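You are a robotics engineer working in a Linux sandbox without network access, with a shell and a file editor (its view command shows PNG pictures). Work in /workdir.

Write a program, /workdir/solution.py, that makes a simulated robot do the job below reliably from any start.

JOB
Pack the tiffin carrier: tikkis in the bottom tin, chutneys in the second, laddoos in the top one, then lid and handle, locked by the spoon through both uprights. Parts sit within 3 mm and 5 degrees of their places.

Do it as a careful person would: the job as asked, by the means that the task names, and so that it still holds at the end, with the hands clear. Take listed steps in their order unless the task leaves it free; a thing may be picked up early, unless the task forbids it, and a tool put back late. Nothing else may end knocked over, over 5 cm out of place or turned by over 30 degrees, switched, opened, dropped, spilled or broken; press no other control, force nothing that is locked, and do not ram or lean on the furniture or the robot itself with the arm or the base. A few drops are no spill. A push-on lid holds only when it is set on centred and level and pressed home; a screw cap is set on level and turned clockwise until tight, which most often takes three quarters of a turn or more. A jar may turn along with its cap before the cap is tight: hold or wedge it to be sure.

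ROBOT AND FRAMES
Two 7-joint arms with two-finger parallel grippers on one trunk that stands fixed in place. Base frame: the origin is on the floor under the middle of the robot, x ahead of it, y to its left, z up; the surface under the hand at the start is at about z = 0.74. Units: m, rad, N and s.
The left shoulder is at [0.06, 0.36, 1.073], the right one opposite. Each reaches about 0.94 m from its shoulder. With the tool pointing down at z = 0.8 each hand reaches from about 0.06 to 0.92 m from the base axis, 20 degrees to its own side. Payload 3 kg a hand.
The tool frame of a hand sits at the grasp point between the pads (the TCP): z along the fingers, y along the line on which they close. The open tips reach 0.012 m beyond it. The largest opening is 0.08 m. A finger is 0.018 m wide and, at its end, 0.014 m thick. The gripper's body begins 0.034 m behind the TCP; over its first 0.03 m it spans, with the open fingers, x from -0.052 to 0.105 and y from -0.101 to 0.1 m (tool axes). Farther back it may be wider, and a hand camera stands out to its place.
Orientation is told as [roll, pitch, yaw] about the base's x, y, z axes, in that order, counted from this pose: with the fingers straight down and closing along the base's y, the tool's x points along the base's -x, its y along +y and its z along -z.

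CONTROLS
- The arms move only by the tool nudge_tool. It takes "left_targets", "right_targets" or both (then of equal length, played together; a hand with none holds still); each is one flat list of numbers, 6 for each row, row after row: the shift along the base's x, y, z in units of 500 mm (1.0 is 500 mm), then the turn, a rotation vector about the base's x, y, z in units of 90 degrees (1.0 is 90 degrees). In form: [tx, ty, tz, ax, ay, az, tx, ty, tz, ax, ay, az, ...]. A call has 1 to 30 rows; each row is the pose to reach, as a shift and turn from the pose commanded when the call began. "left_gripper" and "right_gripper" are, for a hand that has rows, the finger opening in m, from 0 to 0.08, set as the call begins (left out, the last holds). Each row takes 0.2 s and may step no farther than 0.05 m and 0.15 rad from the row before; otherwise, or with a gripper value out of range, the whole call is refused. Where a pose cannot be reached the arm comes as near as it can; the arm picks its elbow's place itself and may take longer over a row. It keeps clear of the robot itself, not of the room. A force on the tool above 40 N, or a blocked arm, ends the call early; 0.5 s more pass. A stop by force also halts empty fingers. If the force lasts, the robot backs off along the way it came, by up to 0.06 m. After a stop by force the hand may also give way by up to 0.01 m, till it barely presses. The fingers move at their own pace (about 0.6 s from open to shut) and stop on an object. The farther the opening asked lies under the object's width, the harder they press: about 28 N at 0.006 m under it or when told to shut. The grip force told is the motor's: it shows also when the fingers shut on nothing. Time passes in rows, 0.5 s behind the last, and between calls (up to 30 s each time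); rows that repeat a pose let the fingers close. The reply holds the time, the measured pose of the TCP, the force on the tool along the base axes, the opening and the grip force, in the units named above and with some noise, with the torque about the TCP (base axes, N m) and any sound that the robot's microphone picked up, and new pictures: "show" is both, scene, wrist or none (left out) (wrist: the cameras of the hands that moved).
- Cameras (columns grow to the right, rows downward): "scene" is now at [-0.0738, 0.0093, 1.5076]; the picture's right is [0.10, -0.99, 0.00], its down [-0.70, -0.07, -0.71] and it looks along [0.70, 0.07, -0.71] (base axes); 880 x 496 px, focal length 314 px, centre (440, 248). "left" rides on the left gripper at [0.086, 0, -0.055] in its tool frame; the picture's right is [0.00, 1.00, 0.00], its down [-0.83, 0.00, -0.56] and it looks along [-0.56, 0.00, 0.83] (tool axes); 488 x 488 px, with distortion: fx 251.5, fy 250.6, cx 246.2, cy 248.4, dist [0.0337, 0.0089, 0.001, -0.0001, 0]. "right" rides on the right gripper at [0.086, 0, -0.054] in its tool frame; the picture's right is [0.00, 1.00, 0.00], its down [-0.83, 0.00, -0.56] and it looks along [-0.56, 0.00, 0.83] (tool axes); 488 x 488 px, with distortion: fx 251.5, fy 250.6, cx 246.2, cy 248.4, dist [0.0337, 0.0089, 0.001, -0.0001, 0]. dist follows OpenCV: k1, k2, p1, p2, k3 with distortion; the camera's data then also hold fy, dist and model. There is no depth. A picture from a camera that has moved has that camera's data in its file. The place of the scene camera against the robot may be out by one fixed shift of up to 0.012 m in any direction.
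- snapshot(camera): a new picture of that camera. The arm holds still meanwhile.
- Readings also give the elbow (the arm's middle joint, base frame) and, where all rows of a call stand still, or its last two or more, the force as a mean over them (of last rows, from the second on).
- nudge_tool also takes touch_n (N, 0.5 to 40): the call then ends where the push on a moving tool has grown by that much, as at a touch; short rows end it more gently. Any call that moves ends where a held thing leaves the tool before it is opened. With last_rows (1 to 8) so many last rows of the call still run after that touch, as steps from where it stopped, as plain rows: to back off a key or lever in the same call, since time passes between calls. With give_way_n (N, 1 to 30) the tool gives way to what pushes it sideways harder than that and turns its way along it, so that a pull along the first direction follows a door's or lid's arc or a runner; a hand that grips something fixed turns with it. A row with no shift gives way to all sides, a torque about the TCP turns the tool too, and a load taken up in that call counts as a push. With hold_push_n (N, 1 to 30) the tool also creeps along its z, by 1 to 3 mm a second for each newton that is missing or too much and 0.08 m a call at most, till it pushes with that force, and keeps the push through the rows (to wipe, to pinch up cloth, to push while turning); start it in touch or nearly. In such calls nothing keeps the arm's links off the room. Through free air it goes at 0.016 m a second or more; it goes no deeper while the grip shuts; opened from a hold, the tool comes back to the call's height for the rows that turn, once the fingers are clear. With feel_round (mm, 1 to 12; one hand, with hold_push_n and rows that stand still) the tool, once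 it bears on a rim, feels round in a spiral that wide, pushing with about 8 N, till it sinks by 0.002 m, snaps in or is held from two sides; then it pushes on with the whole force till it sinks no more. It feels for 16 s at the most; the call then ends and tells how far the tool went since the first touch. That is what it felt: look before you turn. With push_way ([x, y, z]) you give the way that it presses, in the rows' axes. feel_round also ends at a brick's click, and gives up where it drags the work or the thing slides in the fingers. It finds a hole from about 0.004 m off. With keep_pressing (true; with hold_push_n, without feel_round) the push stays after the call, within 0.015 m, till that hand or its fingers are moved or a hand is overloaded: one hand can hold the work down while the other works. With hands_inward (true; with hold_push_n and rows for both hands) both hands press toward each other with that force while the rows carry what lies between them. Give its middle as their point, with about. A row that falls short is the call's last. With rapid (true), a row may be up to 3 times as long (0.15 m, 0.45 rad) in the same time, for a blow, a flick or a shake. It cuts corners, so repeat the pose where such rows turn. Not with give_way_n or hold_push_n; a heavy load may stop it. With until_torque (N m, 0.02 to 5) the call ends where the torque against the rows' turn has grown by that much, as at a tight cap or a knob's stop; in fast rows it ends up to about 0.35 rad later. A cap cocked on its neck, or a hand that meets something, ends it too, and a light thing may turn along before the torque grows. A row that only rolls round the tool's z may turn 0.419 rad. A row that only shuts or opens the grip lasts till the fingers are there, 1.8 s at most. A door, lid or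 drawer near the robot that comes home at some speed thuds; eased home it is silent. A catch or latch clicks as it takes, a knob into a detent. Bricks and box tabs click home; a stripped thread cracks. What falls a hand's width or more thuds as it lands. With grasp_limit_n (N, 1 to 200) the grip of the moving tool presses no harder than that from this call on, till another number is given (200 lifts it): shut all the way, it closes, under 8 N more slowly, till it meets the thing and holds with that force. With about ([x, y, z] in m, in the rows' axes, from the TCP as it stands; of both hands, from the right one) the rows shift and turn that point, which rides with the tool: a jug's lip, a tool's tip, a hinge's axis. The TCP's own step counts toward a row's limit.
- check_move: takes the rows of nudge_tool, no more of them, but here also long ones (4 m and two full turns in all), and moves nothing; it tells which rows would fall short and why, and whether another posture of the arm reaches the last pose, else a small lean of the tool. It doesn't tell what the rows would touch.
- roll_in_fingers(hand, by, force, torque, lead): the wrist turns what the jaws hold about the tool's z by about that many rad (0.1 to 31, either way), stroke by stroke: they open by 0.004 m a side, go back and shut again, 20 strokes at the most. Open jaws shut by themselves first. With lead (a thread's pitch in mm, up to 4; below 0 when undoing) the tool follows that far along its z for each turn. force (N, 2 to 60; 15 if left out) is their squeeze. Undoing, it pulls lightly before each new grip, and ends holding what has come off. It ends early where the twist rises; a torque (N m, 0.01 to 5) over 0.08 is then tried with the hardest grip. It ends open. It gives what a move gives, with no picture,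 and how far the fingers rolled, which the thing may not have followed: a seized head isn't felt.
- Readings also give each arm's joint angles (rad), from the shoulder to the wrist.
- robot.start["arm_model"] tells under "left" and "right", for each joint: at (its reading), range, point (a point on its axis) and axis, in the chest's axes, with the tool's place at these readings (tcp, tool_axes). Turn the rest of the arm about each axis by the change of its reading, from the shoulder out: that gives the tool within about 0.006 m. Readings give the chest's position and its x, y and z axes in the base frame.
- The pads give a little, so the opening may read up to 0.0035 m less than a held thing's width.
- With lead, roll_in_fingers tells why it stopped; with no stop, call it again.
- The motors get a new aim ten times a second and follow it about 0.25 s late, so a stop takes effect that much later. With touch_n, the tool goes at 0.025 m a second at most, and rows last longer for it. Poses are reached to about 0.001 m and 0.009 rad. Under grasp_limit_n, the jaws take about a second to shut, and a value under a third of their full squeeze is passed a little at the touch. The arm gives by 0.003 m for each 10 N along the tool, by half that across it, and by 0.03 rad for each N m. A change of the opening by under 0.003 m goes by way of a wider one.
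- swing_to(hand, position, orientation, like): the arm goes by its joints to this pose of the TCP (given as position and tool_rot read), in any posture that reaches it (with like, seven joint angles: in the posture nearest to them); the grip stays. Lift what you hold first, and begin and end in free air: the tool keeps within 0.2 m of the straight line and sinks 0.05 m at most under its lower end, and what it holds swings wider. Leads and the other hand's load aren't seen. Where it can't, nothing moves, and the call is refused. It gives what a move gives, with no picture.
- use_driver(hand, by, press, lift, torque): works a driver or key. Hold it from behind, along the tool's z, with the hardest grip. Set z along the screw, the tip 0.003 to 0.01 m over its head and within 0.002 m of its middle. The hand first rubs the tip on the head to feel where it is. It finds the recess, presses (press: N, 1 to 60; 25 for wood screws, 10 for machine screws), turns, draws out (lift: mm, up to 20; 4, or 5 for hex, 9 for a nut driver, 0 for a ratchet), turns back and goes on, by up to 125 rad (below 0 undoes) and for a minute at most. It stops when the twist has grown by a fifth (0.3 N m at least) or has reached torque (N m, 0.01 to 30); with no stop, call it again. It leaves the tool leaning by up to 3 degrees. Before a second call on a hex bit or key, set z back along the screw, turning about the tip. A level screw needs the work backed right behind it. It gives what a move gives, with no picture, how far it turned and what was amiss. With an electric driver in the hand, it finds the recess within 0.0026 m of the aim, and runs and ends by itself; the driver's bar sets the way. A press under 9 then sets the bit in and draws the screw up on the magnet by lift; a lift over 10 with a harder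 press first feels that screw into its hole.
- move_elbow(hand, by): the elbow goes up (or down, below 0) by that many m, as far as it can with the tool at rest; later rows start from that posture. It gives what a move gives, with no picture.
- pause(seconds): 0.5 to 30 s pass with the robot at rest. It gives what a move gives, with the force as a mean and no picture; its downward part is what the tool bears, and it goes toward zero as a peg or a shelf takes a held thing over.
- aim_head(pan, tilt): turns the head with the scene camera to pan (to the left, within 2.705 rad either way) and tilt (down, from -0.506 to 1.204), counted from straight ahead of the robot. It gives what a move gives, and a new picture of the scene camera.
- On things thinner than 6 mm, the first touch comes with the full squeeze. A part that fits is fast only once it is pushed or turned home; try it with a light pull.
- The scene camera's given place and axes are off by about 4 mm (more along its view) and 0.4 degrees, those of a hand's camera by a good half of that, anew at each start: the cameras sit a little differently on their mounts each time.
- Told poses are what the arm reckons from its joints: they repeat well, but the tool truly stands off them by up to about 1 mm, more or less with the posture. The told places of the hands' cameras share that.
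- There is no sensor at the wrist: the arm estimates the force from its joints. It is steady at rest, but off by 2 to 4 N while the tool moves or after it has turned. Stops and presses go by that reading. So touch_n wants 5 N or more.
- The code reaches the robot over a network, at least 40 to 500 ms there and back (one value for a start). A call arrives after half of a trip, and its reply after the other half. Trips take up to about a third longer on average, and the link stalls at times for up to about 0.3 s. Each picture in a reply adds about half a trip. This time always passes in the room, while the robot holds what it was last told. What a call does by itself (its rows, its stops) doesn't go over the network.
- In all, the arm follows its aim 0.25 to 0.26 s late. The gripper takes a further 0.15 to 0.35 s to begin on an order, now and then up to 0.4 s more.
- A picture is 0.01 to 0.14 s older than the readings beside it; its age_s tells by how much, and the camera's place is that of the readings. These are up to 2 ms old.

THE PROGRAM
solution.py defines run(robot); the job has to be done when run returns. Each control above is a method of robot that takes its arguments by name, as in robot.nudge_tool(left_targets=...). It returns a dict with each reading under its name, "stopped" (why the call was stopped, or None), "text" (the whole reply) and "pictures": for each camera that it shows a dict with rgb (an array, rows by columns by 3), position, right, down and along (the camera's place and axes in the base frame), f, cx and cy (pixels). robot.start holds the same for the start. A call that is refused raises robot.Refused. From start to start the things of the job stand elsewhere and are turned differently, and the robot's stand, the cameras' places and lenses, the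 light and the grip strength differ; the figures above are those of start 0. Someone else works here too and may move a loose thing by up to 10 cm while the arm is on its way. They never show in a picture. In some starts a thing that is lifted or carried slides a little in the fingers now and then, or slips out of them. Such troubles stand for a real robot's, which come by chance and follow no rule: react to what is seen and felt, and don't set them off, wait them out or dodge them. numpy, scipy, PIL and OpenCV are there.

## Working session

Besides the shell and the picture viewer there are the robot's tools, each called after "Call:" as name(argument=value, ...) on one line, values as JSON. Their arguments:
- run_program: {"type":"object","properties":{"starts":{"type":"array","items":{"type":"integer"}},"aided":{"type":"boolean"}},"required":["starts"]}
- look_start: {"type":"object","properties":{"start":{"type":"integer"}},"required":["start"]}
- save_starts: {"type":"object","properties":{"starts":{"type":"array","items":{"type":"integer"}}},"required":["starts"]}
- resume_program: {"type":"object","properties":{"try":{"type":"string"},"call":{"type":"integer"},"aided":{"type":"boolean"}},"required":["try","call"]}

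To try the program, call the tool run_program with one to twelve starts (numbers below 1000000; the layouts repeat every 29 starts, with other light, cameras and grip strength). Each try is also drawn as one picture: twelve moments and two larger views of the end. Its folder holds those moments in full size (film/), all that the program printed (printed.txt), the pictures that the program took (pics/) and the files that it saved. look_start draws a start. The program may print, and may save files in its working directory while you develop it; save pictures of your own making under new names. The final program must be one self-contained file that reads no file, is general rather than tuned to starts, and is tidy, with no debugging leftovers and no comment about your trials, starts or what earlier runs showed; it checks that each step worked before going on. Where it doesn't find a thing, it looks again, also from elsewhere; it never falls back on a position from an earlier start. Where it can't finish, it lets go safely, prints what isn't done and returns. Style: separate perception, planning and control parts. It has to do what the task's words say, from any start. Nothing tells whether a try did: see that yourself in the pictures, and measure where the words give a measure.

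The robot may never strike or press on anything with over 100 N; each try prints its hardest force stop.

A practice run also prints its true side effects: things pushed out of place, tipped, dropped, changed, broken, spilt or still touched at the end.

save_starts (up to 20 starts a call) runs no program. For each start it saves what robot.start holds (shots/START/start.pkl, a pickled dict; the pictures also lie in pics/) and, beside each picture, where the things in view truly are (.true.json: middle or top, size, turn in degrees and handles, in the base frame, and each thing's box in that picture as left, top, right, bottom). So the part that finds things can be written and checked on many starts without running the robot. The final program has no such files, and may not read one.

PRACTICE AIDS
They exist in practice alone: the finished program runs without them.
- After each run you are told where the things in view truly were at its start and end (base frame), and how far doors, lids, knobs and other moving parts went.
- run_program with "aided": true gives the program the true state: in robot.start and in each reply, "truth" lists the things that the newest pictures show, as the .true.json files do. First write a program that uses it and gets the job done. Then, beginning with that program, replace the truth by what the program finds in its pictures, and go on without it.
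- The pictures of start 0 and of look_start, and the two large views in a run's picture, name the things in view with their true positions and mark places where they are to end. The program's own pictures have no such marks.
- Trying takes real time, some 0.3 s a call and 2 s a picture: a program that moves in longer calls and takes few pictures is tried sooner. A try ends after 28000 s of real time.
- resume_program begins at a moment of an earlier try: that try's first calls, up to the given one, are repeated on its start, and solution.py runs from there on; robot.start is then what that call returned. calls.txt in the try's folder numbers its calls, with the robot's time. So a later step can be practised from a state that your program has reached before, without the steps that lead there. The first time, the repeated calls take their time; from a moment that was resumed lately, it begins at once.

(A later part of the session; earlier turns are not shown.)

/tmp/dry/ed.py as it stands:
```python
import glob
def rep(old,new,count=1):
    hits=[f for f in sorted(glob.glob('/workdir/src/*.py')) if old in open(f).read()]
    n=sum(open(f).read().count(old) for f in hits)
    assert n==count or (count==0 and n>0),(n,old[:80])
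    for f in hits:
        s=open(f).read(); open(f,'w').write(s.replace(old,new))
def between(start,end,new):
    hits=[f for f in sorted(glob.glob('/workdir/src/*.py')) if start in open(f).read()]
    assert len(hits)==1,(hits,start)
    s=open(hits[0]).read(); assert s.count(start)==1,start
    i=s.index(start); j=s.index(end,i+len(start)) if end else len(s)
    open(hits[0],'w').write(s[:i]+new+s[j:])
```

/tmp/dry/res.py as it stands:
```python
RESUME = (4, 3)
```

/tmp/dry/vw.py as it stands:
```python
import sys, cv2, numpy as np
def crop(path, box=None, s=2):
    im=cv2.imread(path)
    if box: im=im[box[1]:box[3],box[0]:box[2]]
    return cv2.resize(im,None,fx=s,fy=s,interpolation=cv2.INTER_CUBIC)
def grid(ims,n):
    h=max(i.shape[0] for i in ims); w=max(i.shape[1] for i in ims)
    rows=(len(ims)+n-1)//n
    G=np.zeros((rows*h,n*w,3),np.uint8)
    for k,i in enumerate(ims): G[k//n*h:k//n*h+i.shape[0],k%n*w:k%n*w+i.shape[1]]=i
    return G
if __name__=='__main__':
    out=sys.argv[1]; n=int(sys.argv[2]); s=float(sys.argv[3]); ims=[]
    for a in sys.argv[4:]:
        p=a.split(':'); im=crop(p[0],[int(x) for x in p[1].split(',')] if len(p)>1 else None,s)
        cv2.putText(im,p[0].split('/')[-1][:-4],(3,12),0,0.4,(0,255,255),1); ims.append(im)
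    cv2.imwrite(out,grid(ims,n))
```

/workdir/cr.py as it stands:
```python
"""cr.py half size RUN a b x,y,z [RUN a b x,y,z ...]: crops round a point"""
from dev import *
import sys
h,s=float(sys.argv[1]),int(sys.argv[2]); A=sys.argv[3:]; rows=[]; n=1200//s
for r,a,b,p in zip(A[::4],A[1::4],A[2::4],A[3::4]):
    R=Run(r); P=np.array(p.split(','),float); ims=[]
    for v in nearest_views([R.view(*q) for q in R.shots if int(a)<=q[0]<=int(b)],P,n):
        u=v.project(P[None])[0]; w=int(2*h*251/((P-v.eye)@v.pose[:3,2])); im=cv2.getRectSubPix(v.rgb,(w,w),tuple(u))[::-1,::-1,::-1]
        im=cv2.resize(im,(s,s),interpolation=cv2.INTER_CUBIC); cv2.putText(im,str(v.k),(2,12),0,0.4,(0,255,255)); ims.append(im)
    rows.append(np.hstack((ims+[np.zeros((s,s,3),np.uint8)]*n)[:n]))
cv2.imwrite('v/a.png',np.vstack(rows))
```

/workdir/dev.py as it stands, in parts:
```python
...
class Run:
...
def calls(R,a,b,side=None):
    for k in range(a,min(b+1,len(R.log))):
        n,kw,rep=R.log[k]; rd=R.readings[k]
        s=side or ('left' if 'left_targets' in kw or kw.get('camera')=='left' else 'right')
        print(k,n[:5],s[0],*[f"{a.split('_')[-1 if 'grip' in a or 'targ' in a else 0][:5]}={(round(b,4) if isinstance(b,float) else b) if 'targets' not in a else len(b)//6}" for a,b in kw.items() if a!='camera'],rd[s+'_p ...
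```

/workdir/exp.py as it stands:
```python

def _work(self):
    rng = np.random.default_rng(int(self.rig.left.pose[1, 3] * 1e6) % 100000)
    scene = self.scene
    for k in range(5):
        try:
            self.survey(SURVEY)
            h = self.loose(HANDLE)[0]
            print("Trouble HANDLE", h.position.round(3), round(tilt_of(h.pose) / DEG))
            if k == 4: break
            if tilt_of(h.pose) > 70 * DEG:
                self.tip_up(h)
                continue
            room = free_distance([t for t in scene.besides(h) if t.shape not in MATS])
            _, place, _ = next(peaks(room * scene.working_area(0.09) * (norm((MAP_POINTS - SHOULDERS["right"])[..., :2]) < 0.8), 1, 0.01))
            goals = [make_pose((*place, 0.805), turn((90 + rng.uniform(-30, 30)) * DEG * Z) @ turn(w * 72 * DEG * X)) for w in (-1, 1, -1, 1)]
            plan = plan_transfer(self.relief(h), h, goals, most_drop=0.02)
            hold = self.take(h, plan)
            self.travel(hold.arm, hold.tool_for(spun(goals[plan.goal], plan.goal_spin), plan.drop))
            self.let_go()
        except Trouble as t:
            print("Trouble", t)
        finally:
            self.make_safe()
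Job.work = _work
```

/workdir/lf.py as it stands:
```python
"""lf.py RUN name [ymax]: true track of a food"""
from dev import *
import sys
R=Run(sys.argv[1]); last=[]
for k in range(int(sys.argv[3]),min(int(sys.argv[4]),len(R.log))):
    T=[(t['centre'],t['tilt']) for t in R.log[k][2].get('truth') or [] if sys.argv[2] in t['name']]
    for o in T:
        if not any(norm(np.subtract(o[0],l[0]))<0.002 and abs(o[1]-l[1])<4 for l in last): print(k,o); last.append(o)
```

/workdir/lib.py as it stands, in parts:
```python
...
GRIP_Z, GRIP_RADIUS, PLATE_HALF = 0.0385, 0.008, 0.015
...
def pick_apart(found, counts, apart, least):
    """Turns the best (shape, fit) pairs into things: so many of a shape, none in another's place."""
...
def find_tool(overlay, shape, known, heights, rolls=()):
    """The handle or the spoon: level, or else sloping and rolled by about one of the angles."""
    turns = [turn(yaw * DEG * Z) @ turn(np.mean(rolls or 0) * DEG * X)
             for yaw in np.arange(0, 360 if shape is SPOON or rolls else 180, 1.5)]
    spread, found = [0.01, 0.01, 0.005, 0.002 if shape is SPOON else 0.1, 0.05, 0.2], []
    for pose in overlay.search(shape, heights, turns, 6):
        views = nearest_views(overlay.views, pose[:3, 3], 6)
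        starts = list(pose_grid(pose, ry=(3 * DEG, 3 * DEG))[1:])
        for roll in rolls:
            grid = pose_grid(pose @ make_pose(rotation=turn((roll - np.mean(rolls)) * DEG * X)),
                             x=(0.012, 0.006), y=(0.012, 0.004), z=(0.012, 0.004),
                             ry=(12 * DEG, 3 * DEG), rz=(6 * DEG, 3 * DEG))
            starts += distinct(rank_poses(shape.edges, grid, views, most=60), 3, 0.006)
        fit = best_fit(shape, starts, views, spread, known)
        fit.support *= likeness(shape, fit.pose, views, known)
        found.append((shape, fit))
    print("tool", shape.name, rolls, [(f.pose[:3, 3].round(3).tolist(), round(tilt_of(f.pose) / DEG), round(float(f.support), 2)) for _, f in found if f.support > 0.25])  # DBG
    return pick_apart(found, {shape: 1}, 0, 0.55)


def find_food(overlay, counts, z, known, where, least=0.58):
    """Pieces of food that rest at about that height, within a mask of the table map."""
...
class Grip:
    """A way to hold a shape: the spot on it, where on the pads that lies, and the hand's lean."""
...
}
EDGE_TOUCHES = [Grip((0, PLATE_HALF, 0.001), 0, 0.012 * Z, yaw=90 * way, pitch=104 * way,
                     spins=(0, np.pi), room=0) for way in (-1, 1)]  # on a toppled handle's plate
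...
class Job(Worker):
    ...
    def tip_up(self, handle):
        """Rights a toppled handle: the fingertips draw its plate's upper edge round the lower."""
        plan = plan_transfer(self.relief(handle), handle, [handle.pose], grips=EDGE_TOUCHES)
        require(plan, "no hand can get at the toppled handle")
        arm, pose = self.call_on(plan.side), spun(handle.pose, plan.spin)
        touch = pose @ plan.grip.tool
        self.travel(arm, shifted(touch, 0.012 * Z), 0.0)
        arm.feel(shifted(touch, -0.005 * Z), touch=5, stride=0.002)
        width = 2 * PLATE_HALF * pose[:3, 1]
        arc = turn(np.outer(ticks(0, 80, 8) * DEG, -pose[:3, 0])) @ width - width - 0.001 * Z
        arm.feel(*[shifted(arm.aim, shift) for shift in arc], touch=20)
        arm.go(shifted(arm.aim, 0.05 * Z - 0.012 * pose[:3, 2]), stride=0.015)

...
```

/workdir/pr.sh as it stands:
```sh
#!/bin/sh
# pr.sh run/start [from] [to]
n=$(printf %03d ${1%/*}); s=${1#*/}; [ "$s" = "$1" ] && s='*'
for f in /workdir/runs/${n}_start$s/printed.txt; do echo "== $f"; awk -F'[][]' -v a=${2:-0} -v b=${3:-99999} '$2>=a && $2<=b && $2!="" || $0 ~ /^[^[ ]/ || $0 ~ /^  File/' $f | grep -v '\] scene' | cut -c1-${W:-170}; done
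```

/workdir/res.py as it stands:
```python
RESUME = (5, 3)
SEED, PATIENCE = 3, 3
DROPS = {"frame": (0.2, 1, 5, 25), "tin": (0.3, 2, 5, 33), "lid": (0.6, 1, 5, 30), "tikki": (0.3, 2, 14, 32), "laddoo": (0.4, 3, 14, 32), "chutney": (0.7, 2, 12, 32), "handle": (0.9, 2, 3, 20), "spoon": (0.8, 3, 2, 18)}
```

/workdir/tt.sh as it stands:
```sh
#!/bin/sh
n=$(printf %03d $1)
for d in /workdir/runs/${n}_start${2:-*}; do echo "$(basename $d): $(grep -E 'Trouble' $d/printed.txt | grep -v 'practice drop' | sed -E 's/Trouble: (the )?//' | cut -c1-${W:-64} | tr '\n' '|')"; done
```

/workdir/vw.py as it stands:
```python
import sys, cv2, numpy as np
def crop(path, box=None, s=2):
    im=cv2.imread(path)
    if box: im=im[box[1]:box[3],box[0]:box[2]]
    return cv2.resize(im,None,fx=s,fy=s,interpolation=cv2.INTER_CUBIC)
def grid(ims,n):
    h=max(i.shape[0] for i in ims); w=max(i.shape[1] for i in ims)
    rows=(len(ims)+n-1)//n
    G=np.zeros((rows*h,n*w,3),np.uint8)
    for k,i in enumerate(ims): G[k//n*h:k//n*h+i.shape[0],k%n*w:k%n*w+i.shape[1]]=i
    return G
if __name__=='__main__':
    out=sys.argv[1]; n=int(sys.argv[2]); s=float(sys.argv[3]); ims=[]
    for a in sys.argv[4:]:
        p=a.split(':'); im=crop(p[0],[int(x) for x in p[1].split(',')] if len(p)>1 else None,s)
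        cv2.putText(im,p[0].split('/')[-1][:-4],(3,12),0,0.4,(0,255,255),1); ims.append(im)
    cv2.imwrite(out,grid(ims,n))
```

Call:
run_program(starts=[4,6], aided=true)

```text
start 4: the program ran to its end; ended at 281 s after 101 calls; force stops 0; side effects: none; picture: runs/035_start4/film.png
truly, at the start (base frame, m): tiffin frame middle [0.637, 0.139, 0.824], turned 12.0 degrees; tiffin tin middle [0.633, 0.316, 0.776], turned -90.0 degrees; tiffin tin middle [0.6, 0.561, 0.776], turned 16.0 degrees; tiffin tin middle [0.798, 0.316, 0.776], turned -90.0 degrees; shallow tiffin lid middle [0.796, 0.525, 0.761], turned 154.0 degrees; fried tikki middle [0.595, -0.038, 0.76], turned 20.0 degrees; laddoo middle [0.662, -0.051, 0.768], turned 139.0 degrees; fried tikki middle [0.581, -0.139, 0.76], turned -39.0 degrees; laddoo middle [0.654, -0.138, 0.768], turned -89.0 degrees; fried tikki middle [0.582, -0.215, 0.76], turned 11.0 degrees; laddoo middle [0.639, -0.223, 0.768], turned -91.0 degrees; fried tikki middle [0.522, -0.317, 0.748], turned -2.0 degrees; laddoo middle [0.656, -0.29, 0.768], turned -89.0 degrees; mint chutney middle [0.741, -0.023, 0.768], turned 69.0 degrees; tamarind chutney middle [0.853, -0.042, 0.768], turned 96.0 degrees; carrying handle middle [0.737, -0.22, 0.787], turned -89.0 degrees
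truly, at the end (base frame, m): tiffin frame middle [0.637, 0.139, 0.824], turned 12.0 degrees; tiffin tin middle [0.633, 0.316, 0.776], turned -90.0 degrees; tiffin tin middle [0.6, 0.561, 0.776], turned 16.0 degrees; tiffin tin middle [0.798, 0.316, 0.776], turned -90.0 degrees; shallow tiffin lid middle [0.796, 0.525, 0.761], turned 154.0 degrees; fried tikki middle [0.595, -0.038, 0.76], turned 20.0 degrees; laddoo middle [0.662, -0.051, 0.768], turned 139.0 degrees; fried tikki middle [0.581, -0.139, 0.76], turned -39.0 degrees; laddoo middle [0.645, -0.135, 0.768], turned -86.0 degrees; fried tikki middle [0.582, -0.215, 0.76], turned 11.0 degrees; laddoo middle [0.624, -0.226, 0.768], turned -92.0 degrees; fried tikki middle [0.522, -0.317, 0.748], turned -2.0 degrees; laddoo middle [0.656, -0.29, 0.768], turned -89.0 degrees; mint chutney middle [0.741, -0.023, 0.768], turned 69.0 degrees; tamarind chutney middle [0.853, -0.042, 0.768], turned 96.0 degrees; carrying handle middle [0.675, -0.182, 0.764], turned -105.0 degrees
'mat', [0.714, 0.396, 0.74], 0), ('mat', [0.701, -0.177, 0.74], 0), ('card', [1.026, 0.099, 0.74], 0)]
[98] Trouble a handle is not to be seen
[101] Not done; not in place: tikki, tikki, tikki, tikki, mint chutney, tamarind chutney, laddoo, laddoo, laddoo, laddoo, tin, tin, tin, lid, handle, spoon

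start 6: the program ran to its end; ended at 333 s after 124 calls; force stops 0; side effects: none; picture: runs/035_start6/film.png
truly, at the start (base frame, m): tiffin frame middle [0.821, 0.054, 0.824], turned -110.0 degrees; tiffin tin middle [0.621, 0.249, 0.776], turned -87.0 degrees; tiffin tin middle [0.605, 0.488, 0.776], turned -11.0 degrees; tiffin tin middle [0.786, 0.259, 0.776], turned -87.0 degrees; shallow tiffin lid middle [0.807, 0.489, 0.761], turned -45.0 degrees; fried tikki middle [0.532, -0.108, 0.754], turned -38.0 degrees; laddoo middle [0.612, -0.09, 0.768], turned 81.0 degrees; fried tikki middle [0.592, -0.205, 0.76], turned -37.0 degrees; laddoo middle [0.665, -0.201, 0.768], turned -87.0 degrees; fried tikki middle [0.597, -0.281, 0.76], turned 13.0 degrees; laddoo middle [0.67, -0.277, 0.768], turned -87.0 degrees; fried tikki middle [0.55, -0.389, 0.755], turned 75.0 degrees; laddoo middle [0.674, -0.353, 0.768], turned -87.0 degrees; mint chutney middle [0.739, -0.107, 0.768], turned -87.0 degrees; tamarind chutney middle [0.821, -0.102, 0.768], turned -87.0 degrees; carrying handle middle [0.752, -0.279, 0.787], turned -87.0 degrees
truly, at the end (base frame, m): tiffin frame middle [0.821, 0.054, 0.824], turned -110.0 degrees; tiffin tin middle [0.621, 0.249, 0.776], turned -87.0 degrees; tiffin tin middle [0.605, 0.488, 0.776], turned -11.0 degrees; tiffin tin middle [0.786, 0.259, 0.776], turned -87.0 degrees; shallow tiffin lid middle [0.807, 0.489, 0.761], turned -45.0 degrees; fried tikki middle [0.532, -0.108, 0.754], turned -38.0 degrees; laddoo middle [0.612, -0.09, 0.768], turned 81.0 degrees; fried tikki middle [0.592, -0.205, 0.76], turned -37.0 degrees; laddoo middle [0.665, -0.201, 0.768], turned -87.0 degrees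; fried tikki middle [0.597, -0.281, 0.76], turned 13.0 degrees; laddoo middle [0.67, -0.277, 0.768], turned -87.0 degrees; fried tikki middle [0.55, -0.389, 0.755], turned 75.0 degrees; laddoo middle [0.674, -0.353, 0.768], turned -87.0 degrees; mint chutney middle [0.739, -0.107, 0.768], turned -87.0 degrees; tamarind chutney middle [0.821, -0.102, 0.768], turned -87.0 degrees; carrying handle middle [0.683, 0.07, 0.752], turned 116.0 degrees
', [0.698, 0.334, 0.74], 0), ('mat', [0.713, -0.238, 0.74], 0), ('card', [1.033, 0.053, 0.74], 0)]
[122] Trouble HANDLE [0.662 0.059 0.754] 99
[124] Not done; not in place: tikki, tikki, tikki, tikki, mint chutney, tamarind chutney, laddoo, laddoo, laddoo, laddoo, tin, tin, tin, lid, handle, spoon
```

```bash
cd /workdir; ./tt.sh 35; ./pr.sh 35 | grep feel | cut -c1-70;  python3 lf.py 35/4 handle 0 200;  python3 lf.py 35/6 handle 0 200
```

```text
035_start4: [15] Trouble HANDLE [ 0.739 -0.22   0.764] 0|[18] Trouble the right arm fell 0.021 m short|[35] Trouble HANDLE [ 0.739 -0.22   0.764] 0|[63] Trouble a handle is not to be seen|[81] Trouble a handle is not to be seen|[98] Trouble a handle is not to be seen|
035_start6: [15] Trouble HANDLE [ 0.753 -0.28   0.764] 0|[43] Trouble HANDLE [0.621 0.062 0.74 ] 0|[49] Trouble the handle is not in the fingers|[69] Trouble HANDLE [0.712 0.024 0.74 ] 0|[99] Trouble HANDLE [0.662 0.059 0.755] 99|[122] Trouble HANDLE [0.662 0.059 0.754] 99|
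[103] feel [-0.2  0.4  7.9 -2.5  1.4 -0.4] stopped in row 9 (right han
0 ([0.737, -0.22, 0.787], 0)
42 ([0.737, -0.22, 0.817], 1)
44 ([0.711, -0.194, 0.822], 70)
45 ([0.701, -0.192, 0.783], 17)
46 ([0.675, -0.182, 0.764], 104)
0 ([0.752, -0.279, 0.787], 0)
22 ([0.752, -0.279, 0.818], 0)
24 ([0.615, 0.058, 0.812], 72)
25 ([0.621, 0.063, 0.763], 0)
47 ([0.712, 0.025, 0.763], 0)
76 ([0.712, 0.024, 0.794], 0)
78 ([0.712, 0.024, 0.852], 0)
79 ([0.616, 0.042, 0.857], 73)
80 ([0.616, 0.042, 0.813], 73)
81 ([0.682, 0.07, 0.752], 104)
```

```bash
cd /workdir && python3 - <<'E'
from dev import *
R=Run('35/6'); calls(R,101,107); print(R.log[103][2]['stopped'])
E
grep "tool handle (88" runs/035_start4/printed.txt | cut -c1-200; python3 cr.py 0.1 200 35/4 48 63 0.675,-0.182,0.764 35/6 84 99 0.68,0.07,0.752
```

```text
101 swing r hand=left posit=[0.5827, 0.6543, 1.0129] orien=[0.0, 0.0, 0.0] like=[np.float64(-0.2625467743419033), 0.2, -0.25, 2.0, 0.0, 1.0, np.float64(-0.5125467743419033)] [0.68, -0.2199, 1.0198] [-0.002, 0.0, 0.002] w 0.08 0.0 F [-0.3, 2.4, -2.1]  
102 nudge r gripp=0.0 targe=16 [0.6644, 0.0597, 0.7934] [0.012, -0.086, 0.461] w 0.0 19.1 F [-1.3, 0.7, -1.6]  
103 nudge r touch=5 targe=11 [0.6635, 0.0598, 0.784] [0.011, -0.086, 0.461] w 0.0 19.7 F [0.0, 0.7, 0.7] stopped in row 9 (right hand): the force on the tool changed by as much as was a 
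104 nudge r touch=20 targe=5 [0.6341, 0.0451, 0.7629] [0.011, -0.086, 0.461] w 0.0 19.6 F [0.9, -1.9, 0.0]  
105 nudge r targe=7 [0.6237, 0.0397, 0.8149] [0.011, -0.086, 0.461] w 0.0 19.2 F [0.3, 0.1, 0.0]  
106 nudge r gripp=0.08 targe=21 [0.6264, -0.558, 1.013] [0.0, -0.002, 0.005] w 0.08 0.1 F [0.7, 1.0, -1.3]  
107 swing r hand=right posit=[0.6264, -0.558, 1.013] orien=[0.0, -0.002, 0.005] like=[np.float64(-0.08600704401595688), 0.2, -0.25, 2.0, 0.0, 1.0, np.float64(-0.3360070440159569)] [0.6265, -0.558, 1.0126] [0.0, -0.002, 0.005] w 0.08 0.1 F [1.1, 0.4, -0.8]  
stopped in row 9 (right hand): the force on the tool changed by as much as was asked; the commanded pose now lies on the row's line, as far along as the tool got
[63] tool handle (88, 104, 120) [([0.696, -0.188, 0.772], 107, 0.46)]
[81] tool handle (88, 104, 120) [([0.697, -0.188, 0.77], 103, 0.5)]
[98] tool handle (88, 104, 120) [([0.697, -0.188, 0.772], 108, 0.44)]
```

View /workdir/v/a.png

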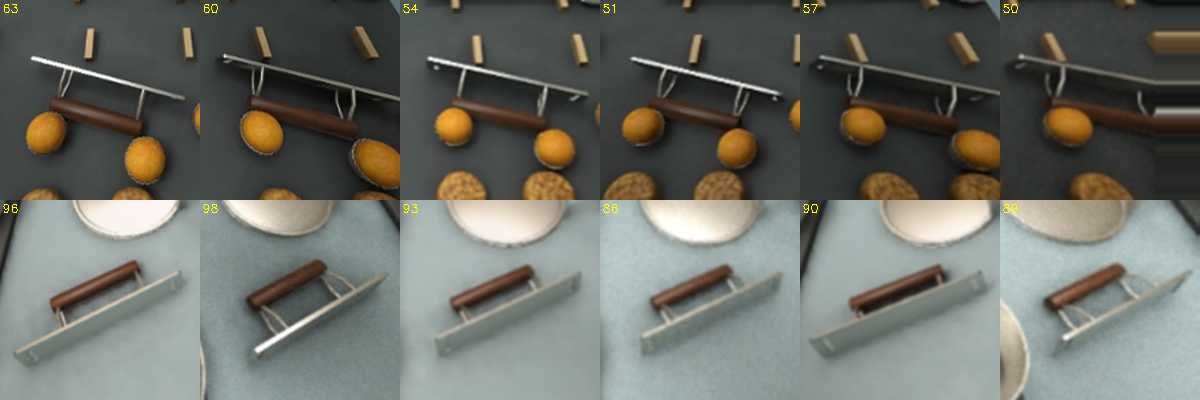

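```bash
cd /workdir && cat > e.py <<'E'
from ed import *
rep('return pick_apart(found, {shape: 1}, 0, 0.55)\n\n\ndef find_food','return pick_apart(found, {shape: 1}, 0, 0.42 if np.mean(rolls or 0) else 0.58)\n\n\ndef find_food')
rep('- width - 0.001 * Z','- width - 0.0035 * Z')
rep('for shift in arc], touch=20)','for shift in arc], touch=25, stride=0.004)')
rep('Grip((0, PLATE_HALF, 0.001), 0,','Grip((0, PLATE_HALF, 0.004), 0,')
E
python3 e.py; sed -i 's/range(5)/range(4)/; s/k == 4/k == 3/' exp.py; sed -i 's/RESUME = .*/RESUME = (0, 0)/' res.py;  ./build.sh rec.py res.py exp.py
```

```text
(no output)
```

Call:
resume_program(try="035_start6", call=84, aided=true)

```text
start 6: the program ran to its end; ended at 488 s after 101 calls; force stops 0; side effects: none; picture: runs/036_start6/film.png
truly, at the start (base frame, m): tiffin frame middle [0.821, 0.054, 0.824], turned -110.0 degrees; tiffin tin middle [0.621, 0.249, 0.776], turned -87.0 degrees; tiffin tin middle [0.605, 0.488, 0.776], turned -11.0 degrees; tiffin tin middle [0.786, 0.259, 0.776], turned -87.0 degrees; shallow tiffin lid middle [0.807, 0.489, 0.761], turned -45.0 degrees; fried tikki middle [0.532, -0.108, 0.754], turned -38.0 degrees; laddoo middle [0.612, -0.09, 0.768], turned 81.0 degrees; fried tikki middle [0.592, -0.205, 0.76], turned -37.0 degrees; laddoo middle [0.665, -0.201, 0.768], turned -87.0 degrees; fried tikki middle [0.597, -0.281, 0.76], turned 13.0 degrees; laddoo middle [0.67, -0.277, 0.768], turned -87.0 degrees; fried tikki middle [0.55, -0.389, 0.755], turned 75.0 degrees; laddoo middle [0.674, -0.353, 0.768], turned -87.0 degrees; mint chutney middle [0.739, -0.107, 0.768], turned -87.0 degrees; tamarind chutney middle [0.821, -0.102, 0.768], turned -87.0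 degrees; carrying handle middle [0.752, -0.279, 0.787], turned -87.0 degrees
truly, at the end (base frame, m): tiffin frame middle [0.821, 0.054, 0.824], turned -110.0 degrees; tiffin tin middle [0.621, 0.249, 0.776], turned -87.0 degrees; tiffin tin middle [0.605, 0.488, 0.776], turned -11.0 degrees; tiffin tin middle [0.786, 0.259, 0.776], turned -87.0 degrees; shallow tiffin lid middle [0.807, 0.489, 0.761], turned -45.0 degrees; fried tikki middle [0.532, -0.108, 0.754], turned -38.0 degrees; laddoo middle [0.612, -0.09, 0.768], turned 81.0 degrees; fried tikki middle [0.592, -0.205, 0.76], turned -37.0 degrees; laddoo middle [0.665, -0.201, 0.768], turned -87.0 degrees; fried tikki middle [0.597, -0.281, 0.76], turned 13.0 degrees; laddoo middle [0.67, -0.277, 0.768], turned -87.0 degrees; fried tikki middle [0.55, -0.389, 0.755], turned 75.0 degrees; laddoo middle [0.674, -0.353, 0.768], turned -87.0 degrees; mint chutney middle [0.739, -0.107, 0.768], turned -87.0 degrees; tamarind chutney middle [0.821, -0.102, 0.768], turned -87.0 degrees; carrying handle middle [0.609, 0.053, 0.763], turned 110.0 degrees
at', [0.698, 0.334, 0.74], 0), ('mat', [0.713, -0.238, 0.74], 0), ('card', [1.034, 0.055, 0.74], 0)]
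[97] Trouble HANDLE [0.609 0.052 0.74 ] 0
[100] Not done; not in place: tikki, tikki, tikki, tikki, mint chutney, tamarind chutney, laddoo, laddoo, laddoo, laddoo, tin, tin, tin, lid, handle, spoon
```

```bash
cd /workdir; ./tt.sh 36; ./pr.sh 36 | grep feel | cut -c1-70;  python3 lf.py 36 handle 0 200
```

```text
036_start6: [19] Trouble HANDLE [0.662 0.059 0.754] 99|[40] Trouble HANDLE [0.657 0.056 0.74 ] 0|[69] Trouble HANDLE [0.609 0.049 0.74 ] 0|[97] Trouble HANDLE [0.609 0.052 0.74 ] 0|
[22] feel [-0.3  0.3  9.6  2.5  2.6 -4.1] stopped in row 7 (right hand
0 ([0.682, 0.07, 0.752], 104)
23 ([0.656, 0.057, 0.763], 0)
48 ([0.656, 0.057, 0.793], 0)
50 ([0.613, 0.048, 0.81], 72)
51 ([0.608, 0.049, 0.763], 0)
76 ([0.607, 0.049, 0.793], 0)
78 ([0.614, 0.045, 0.813], 72)
79 ([0.609, 0.053, 0.763], 0)
```

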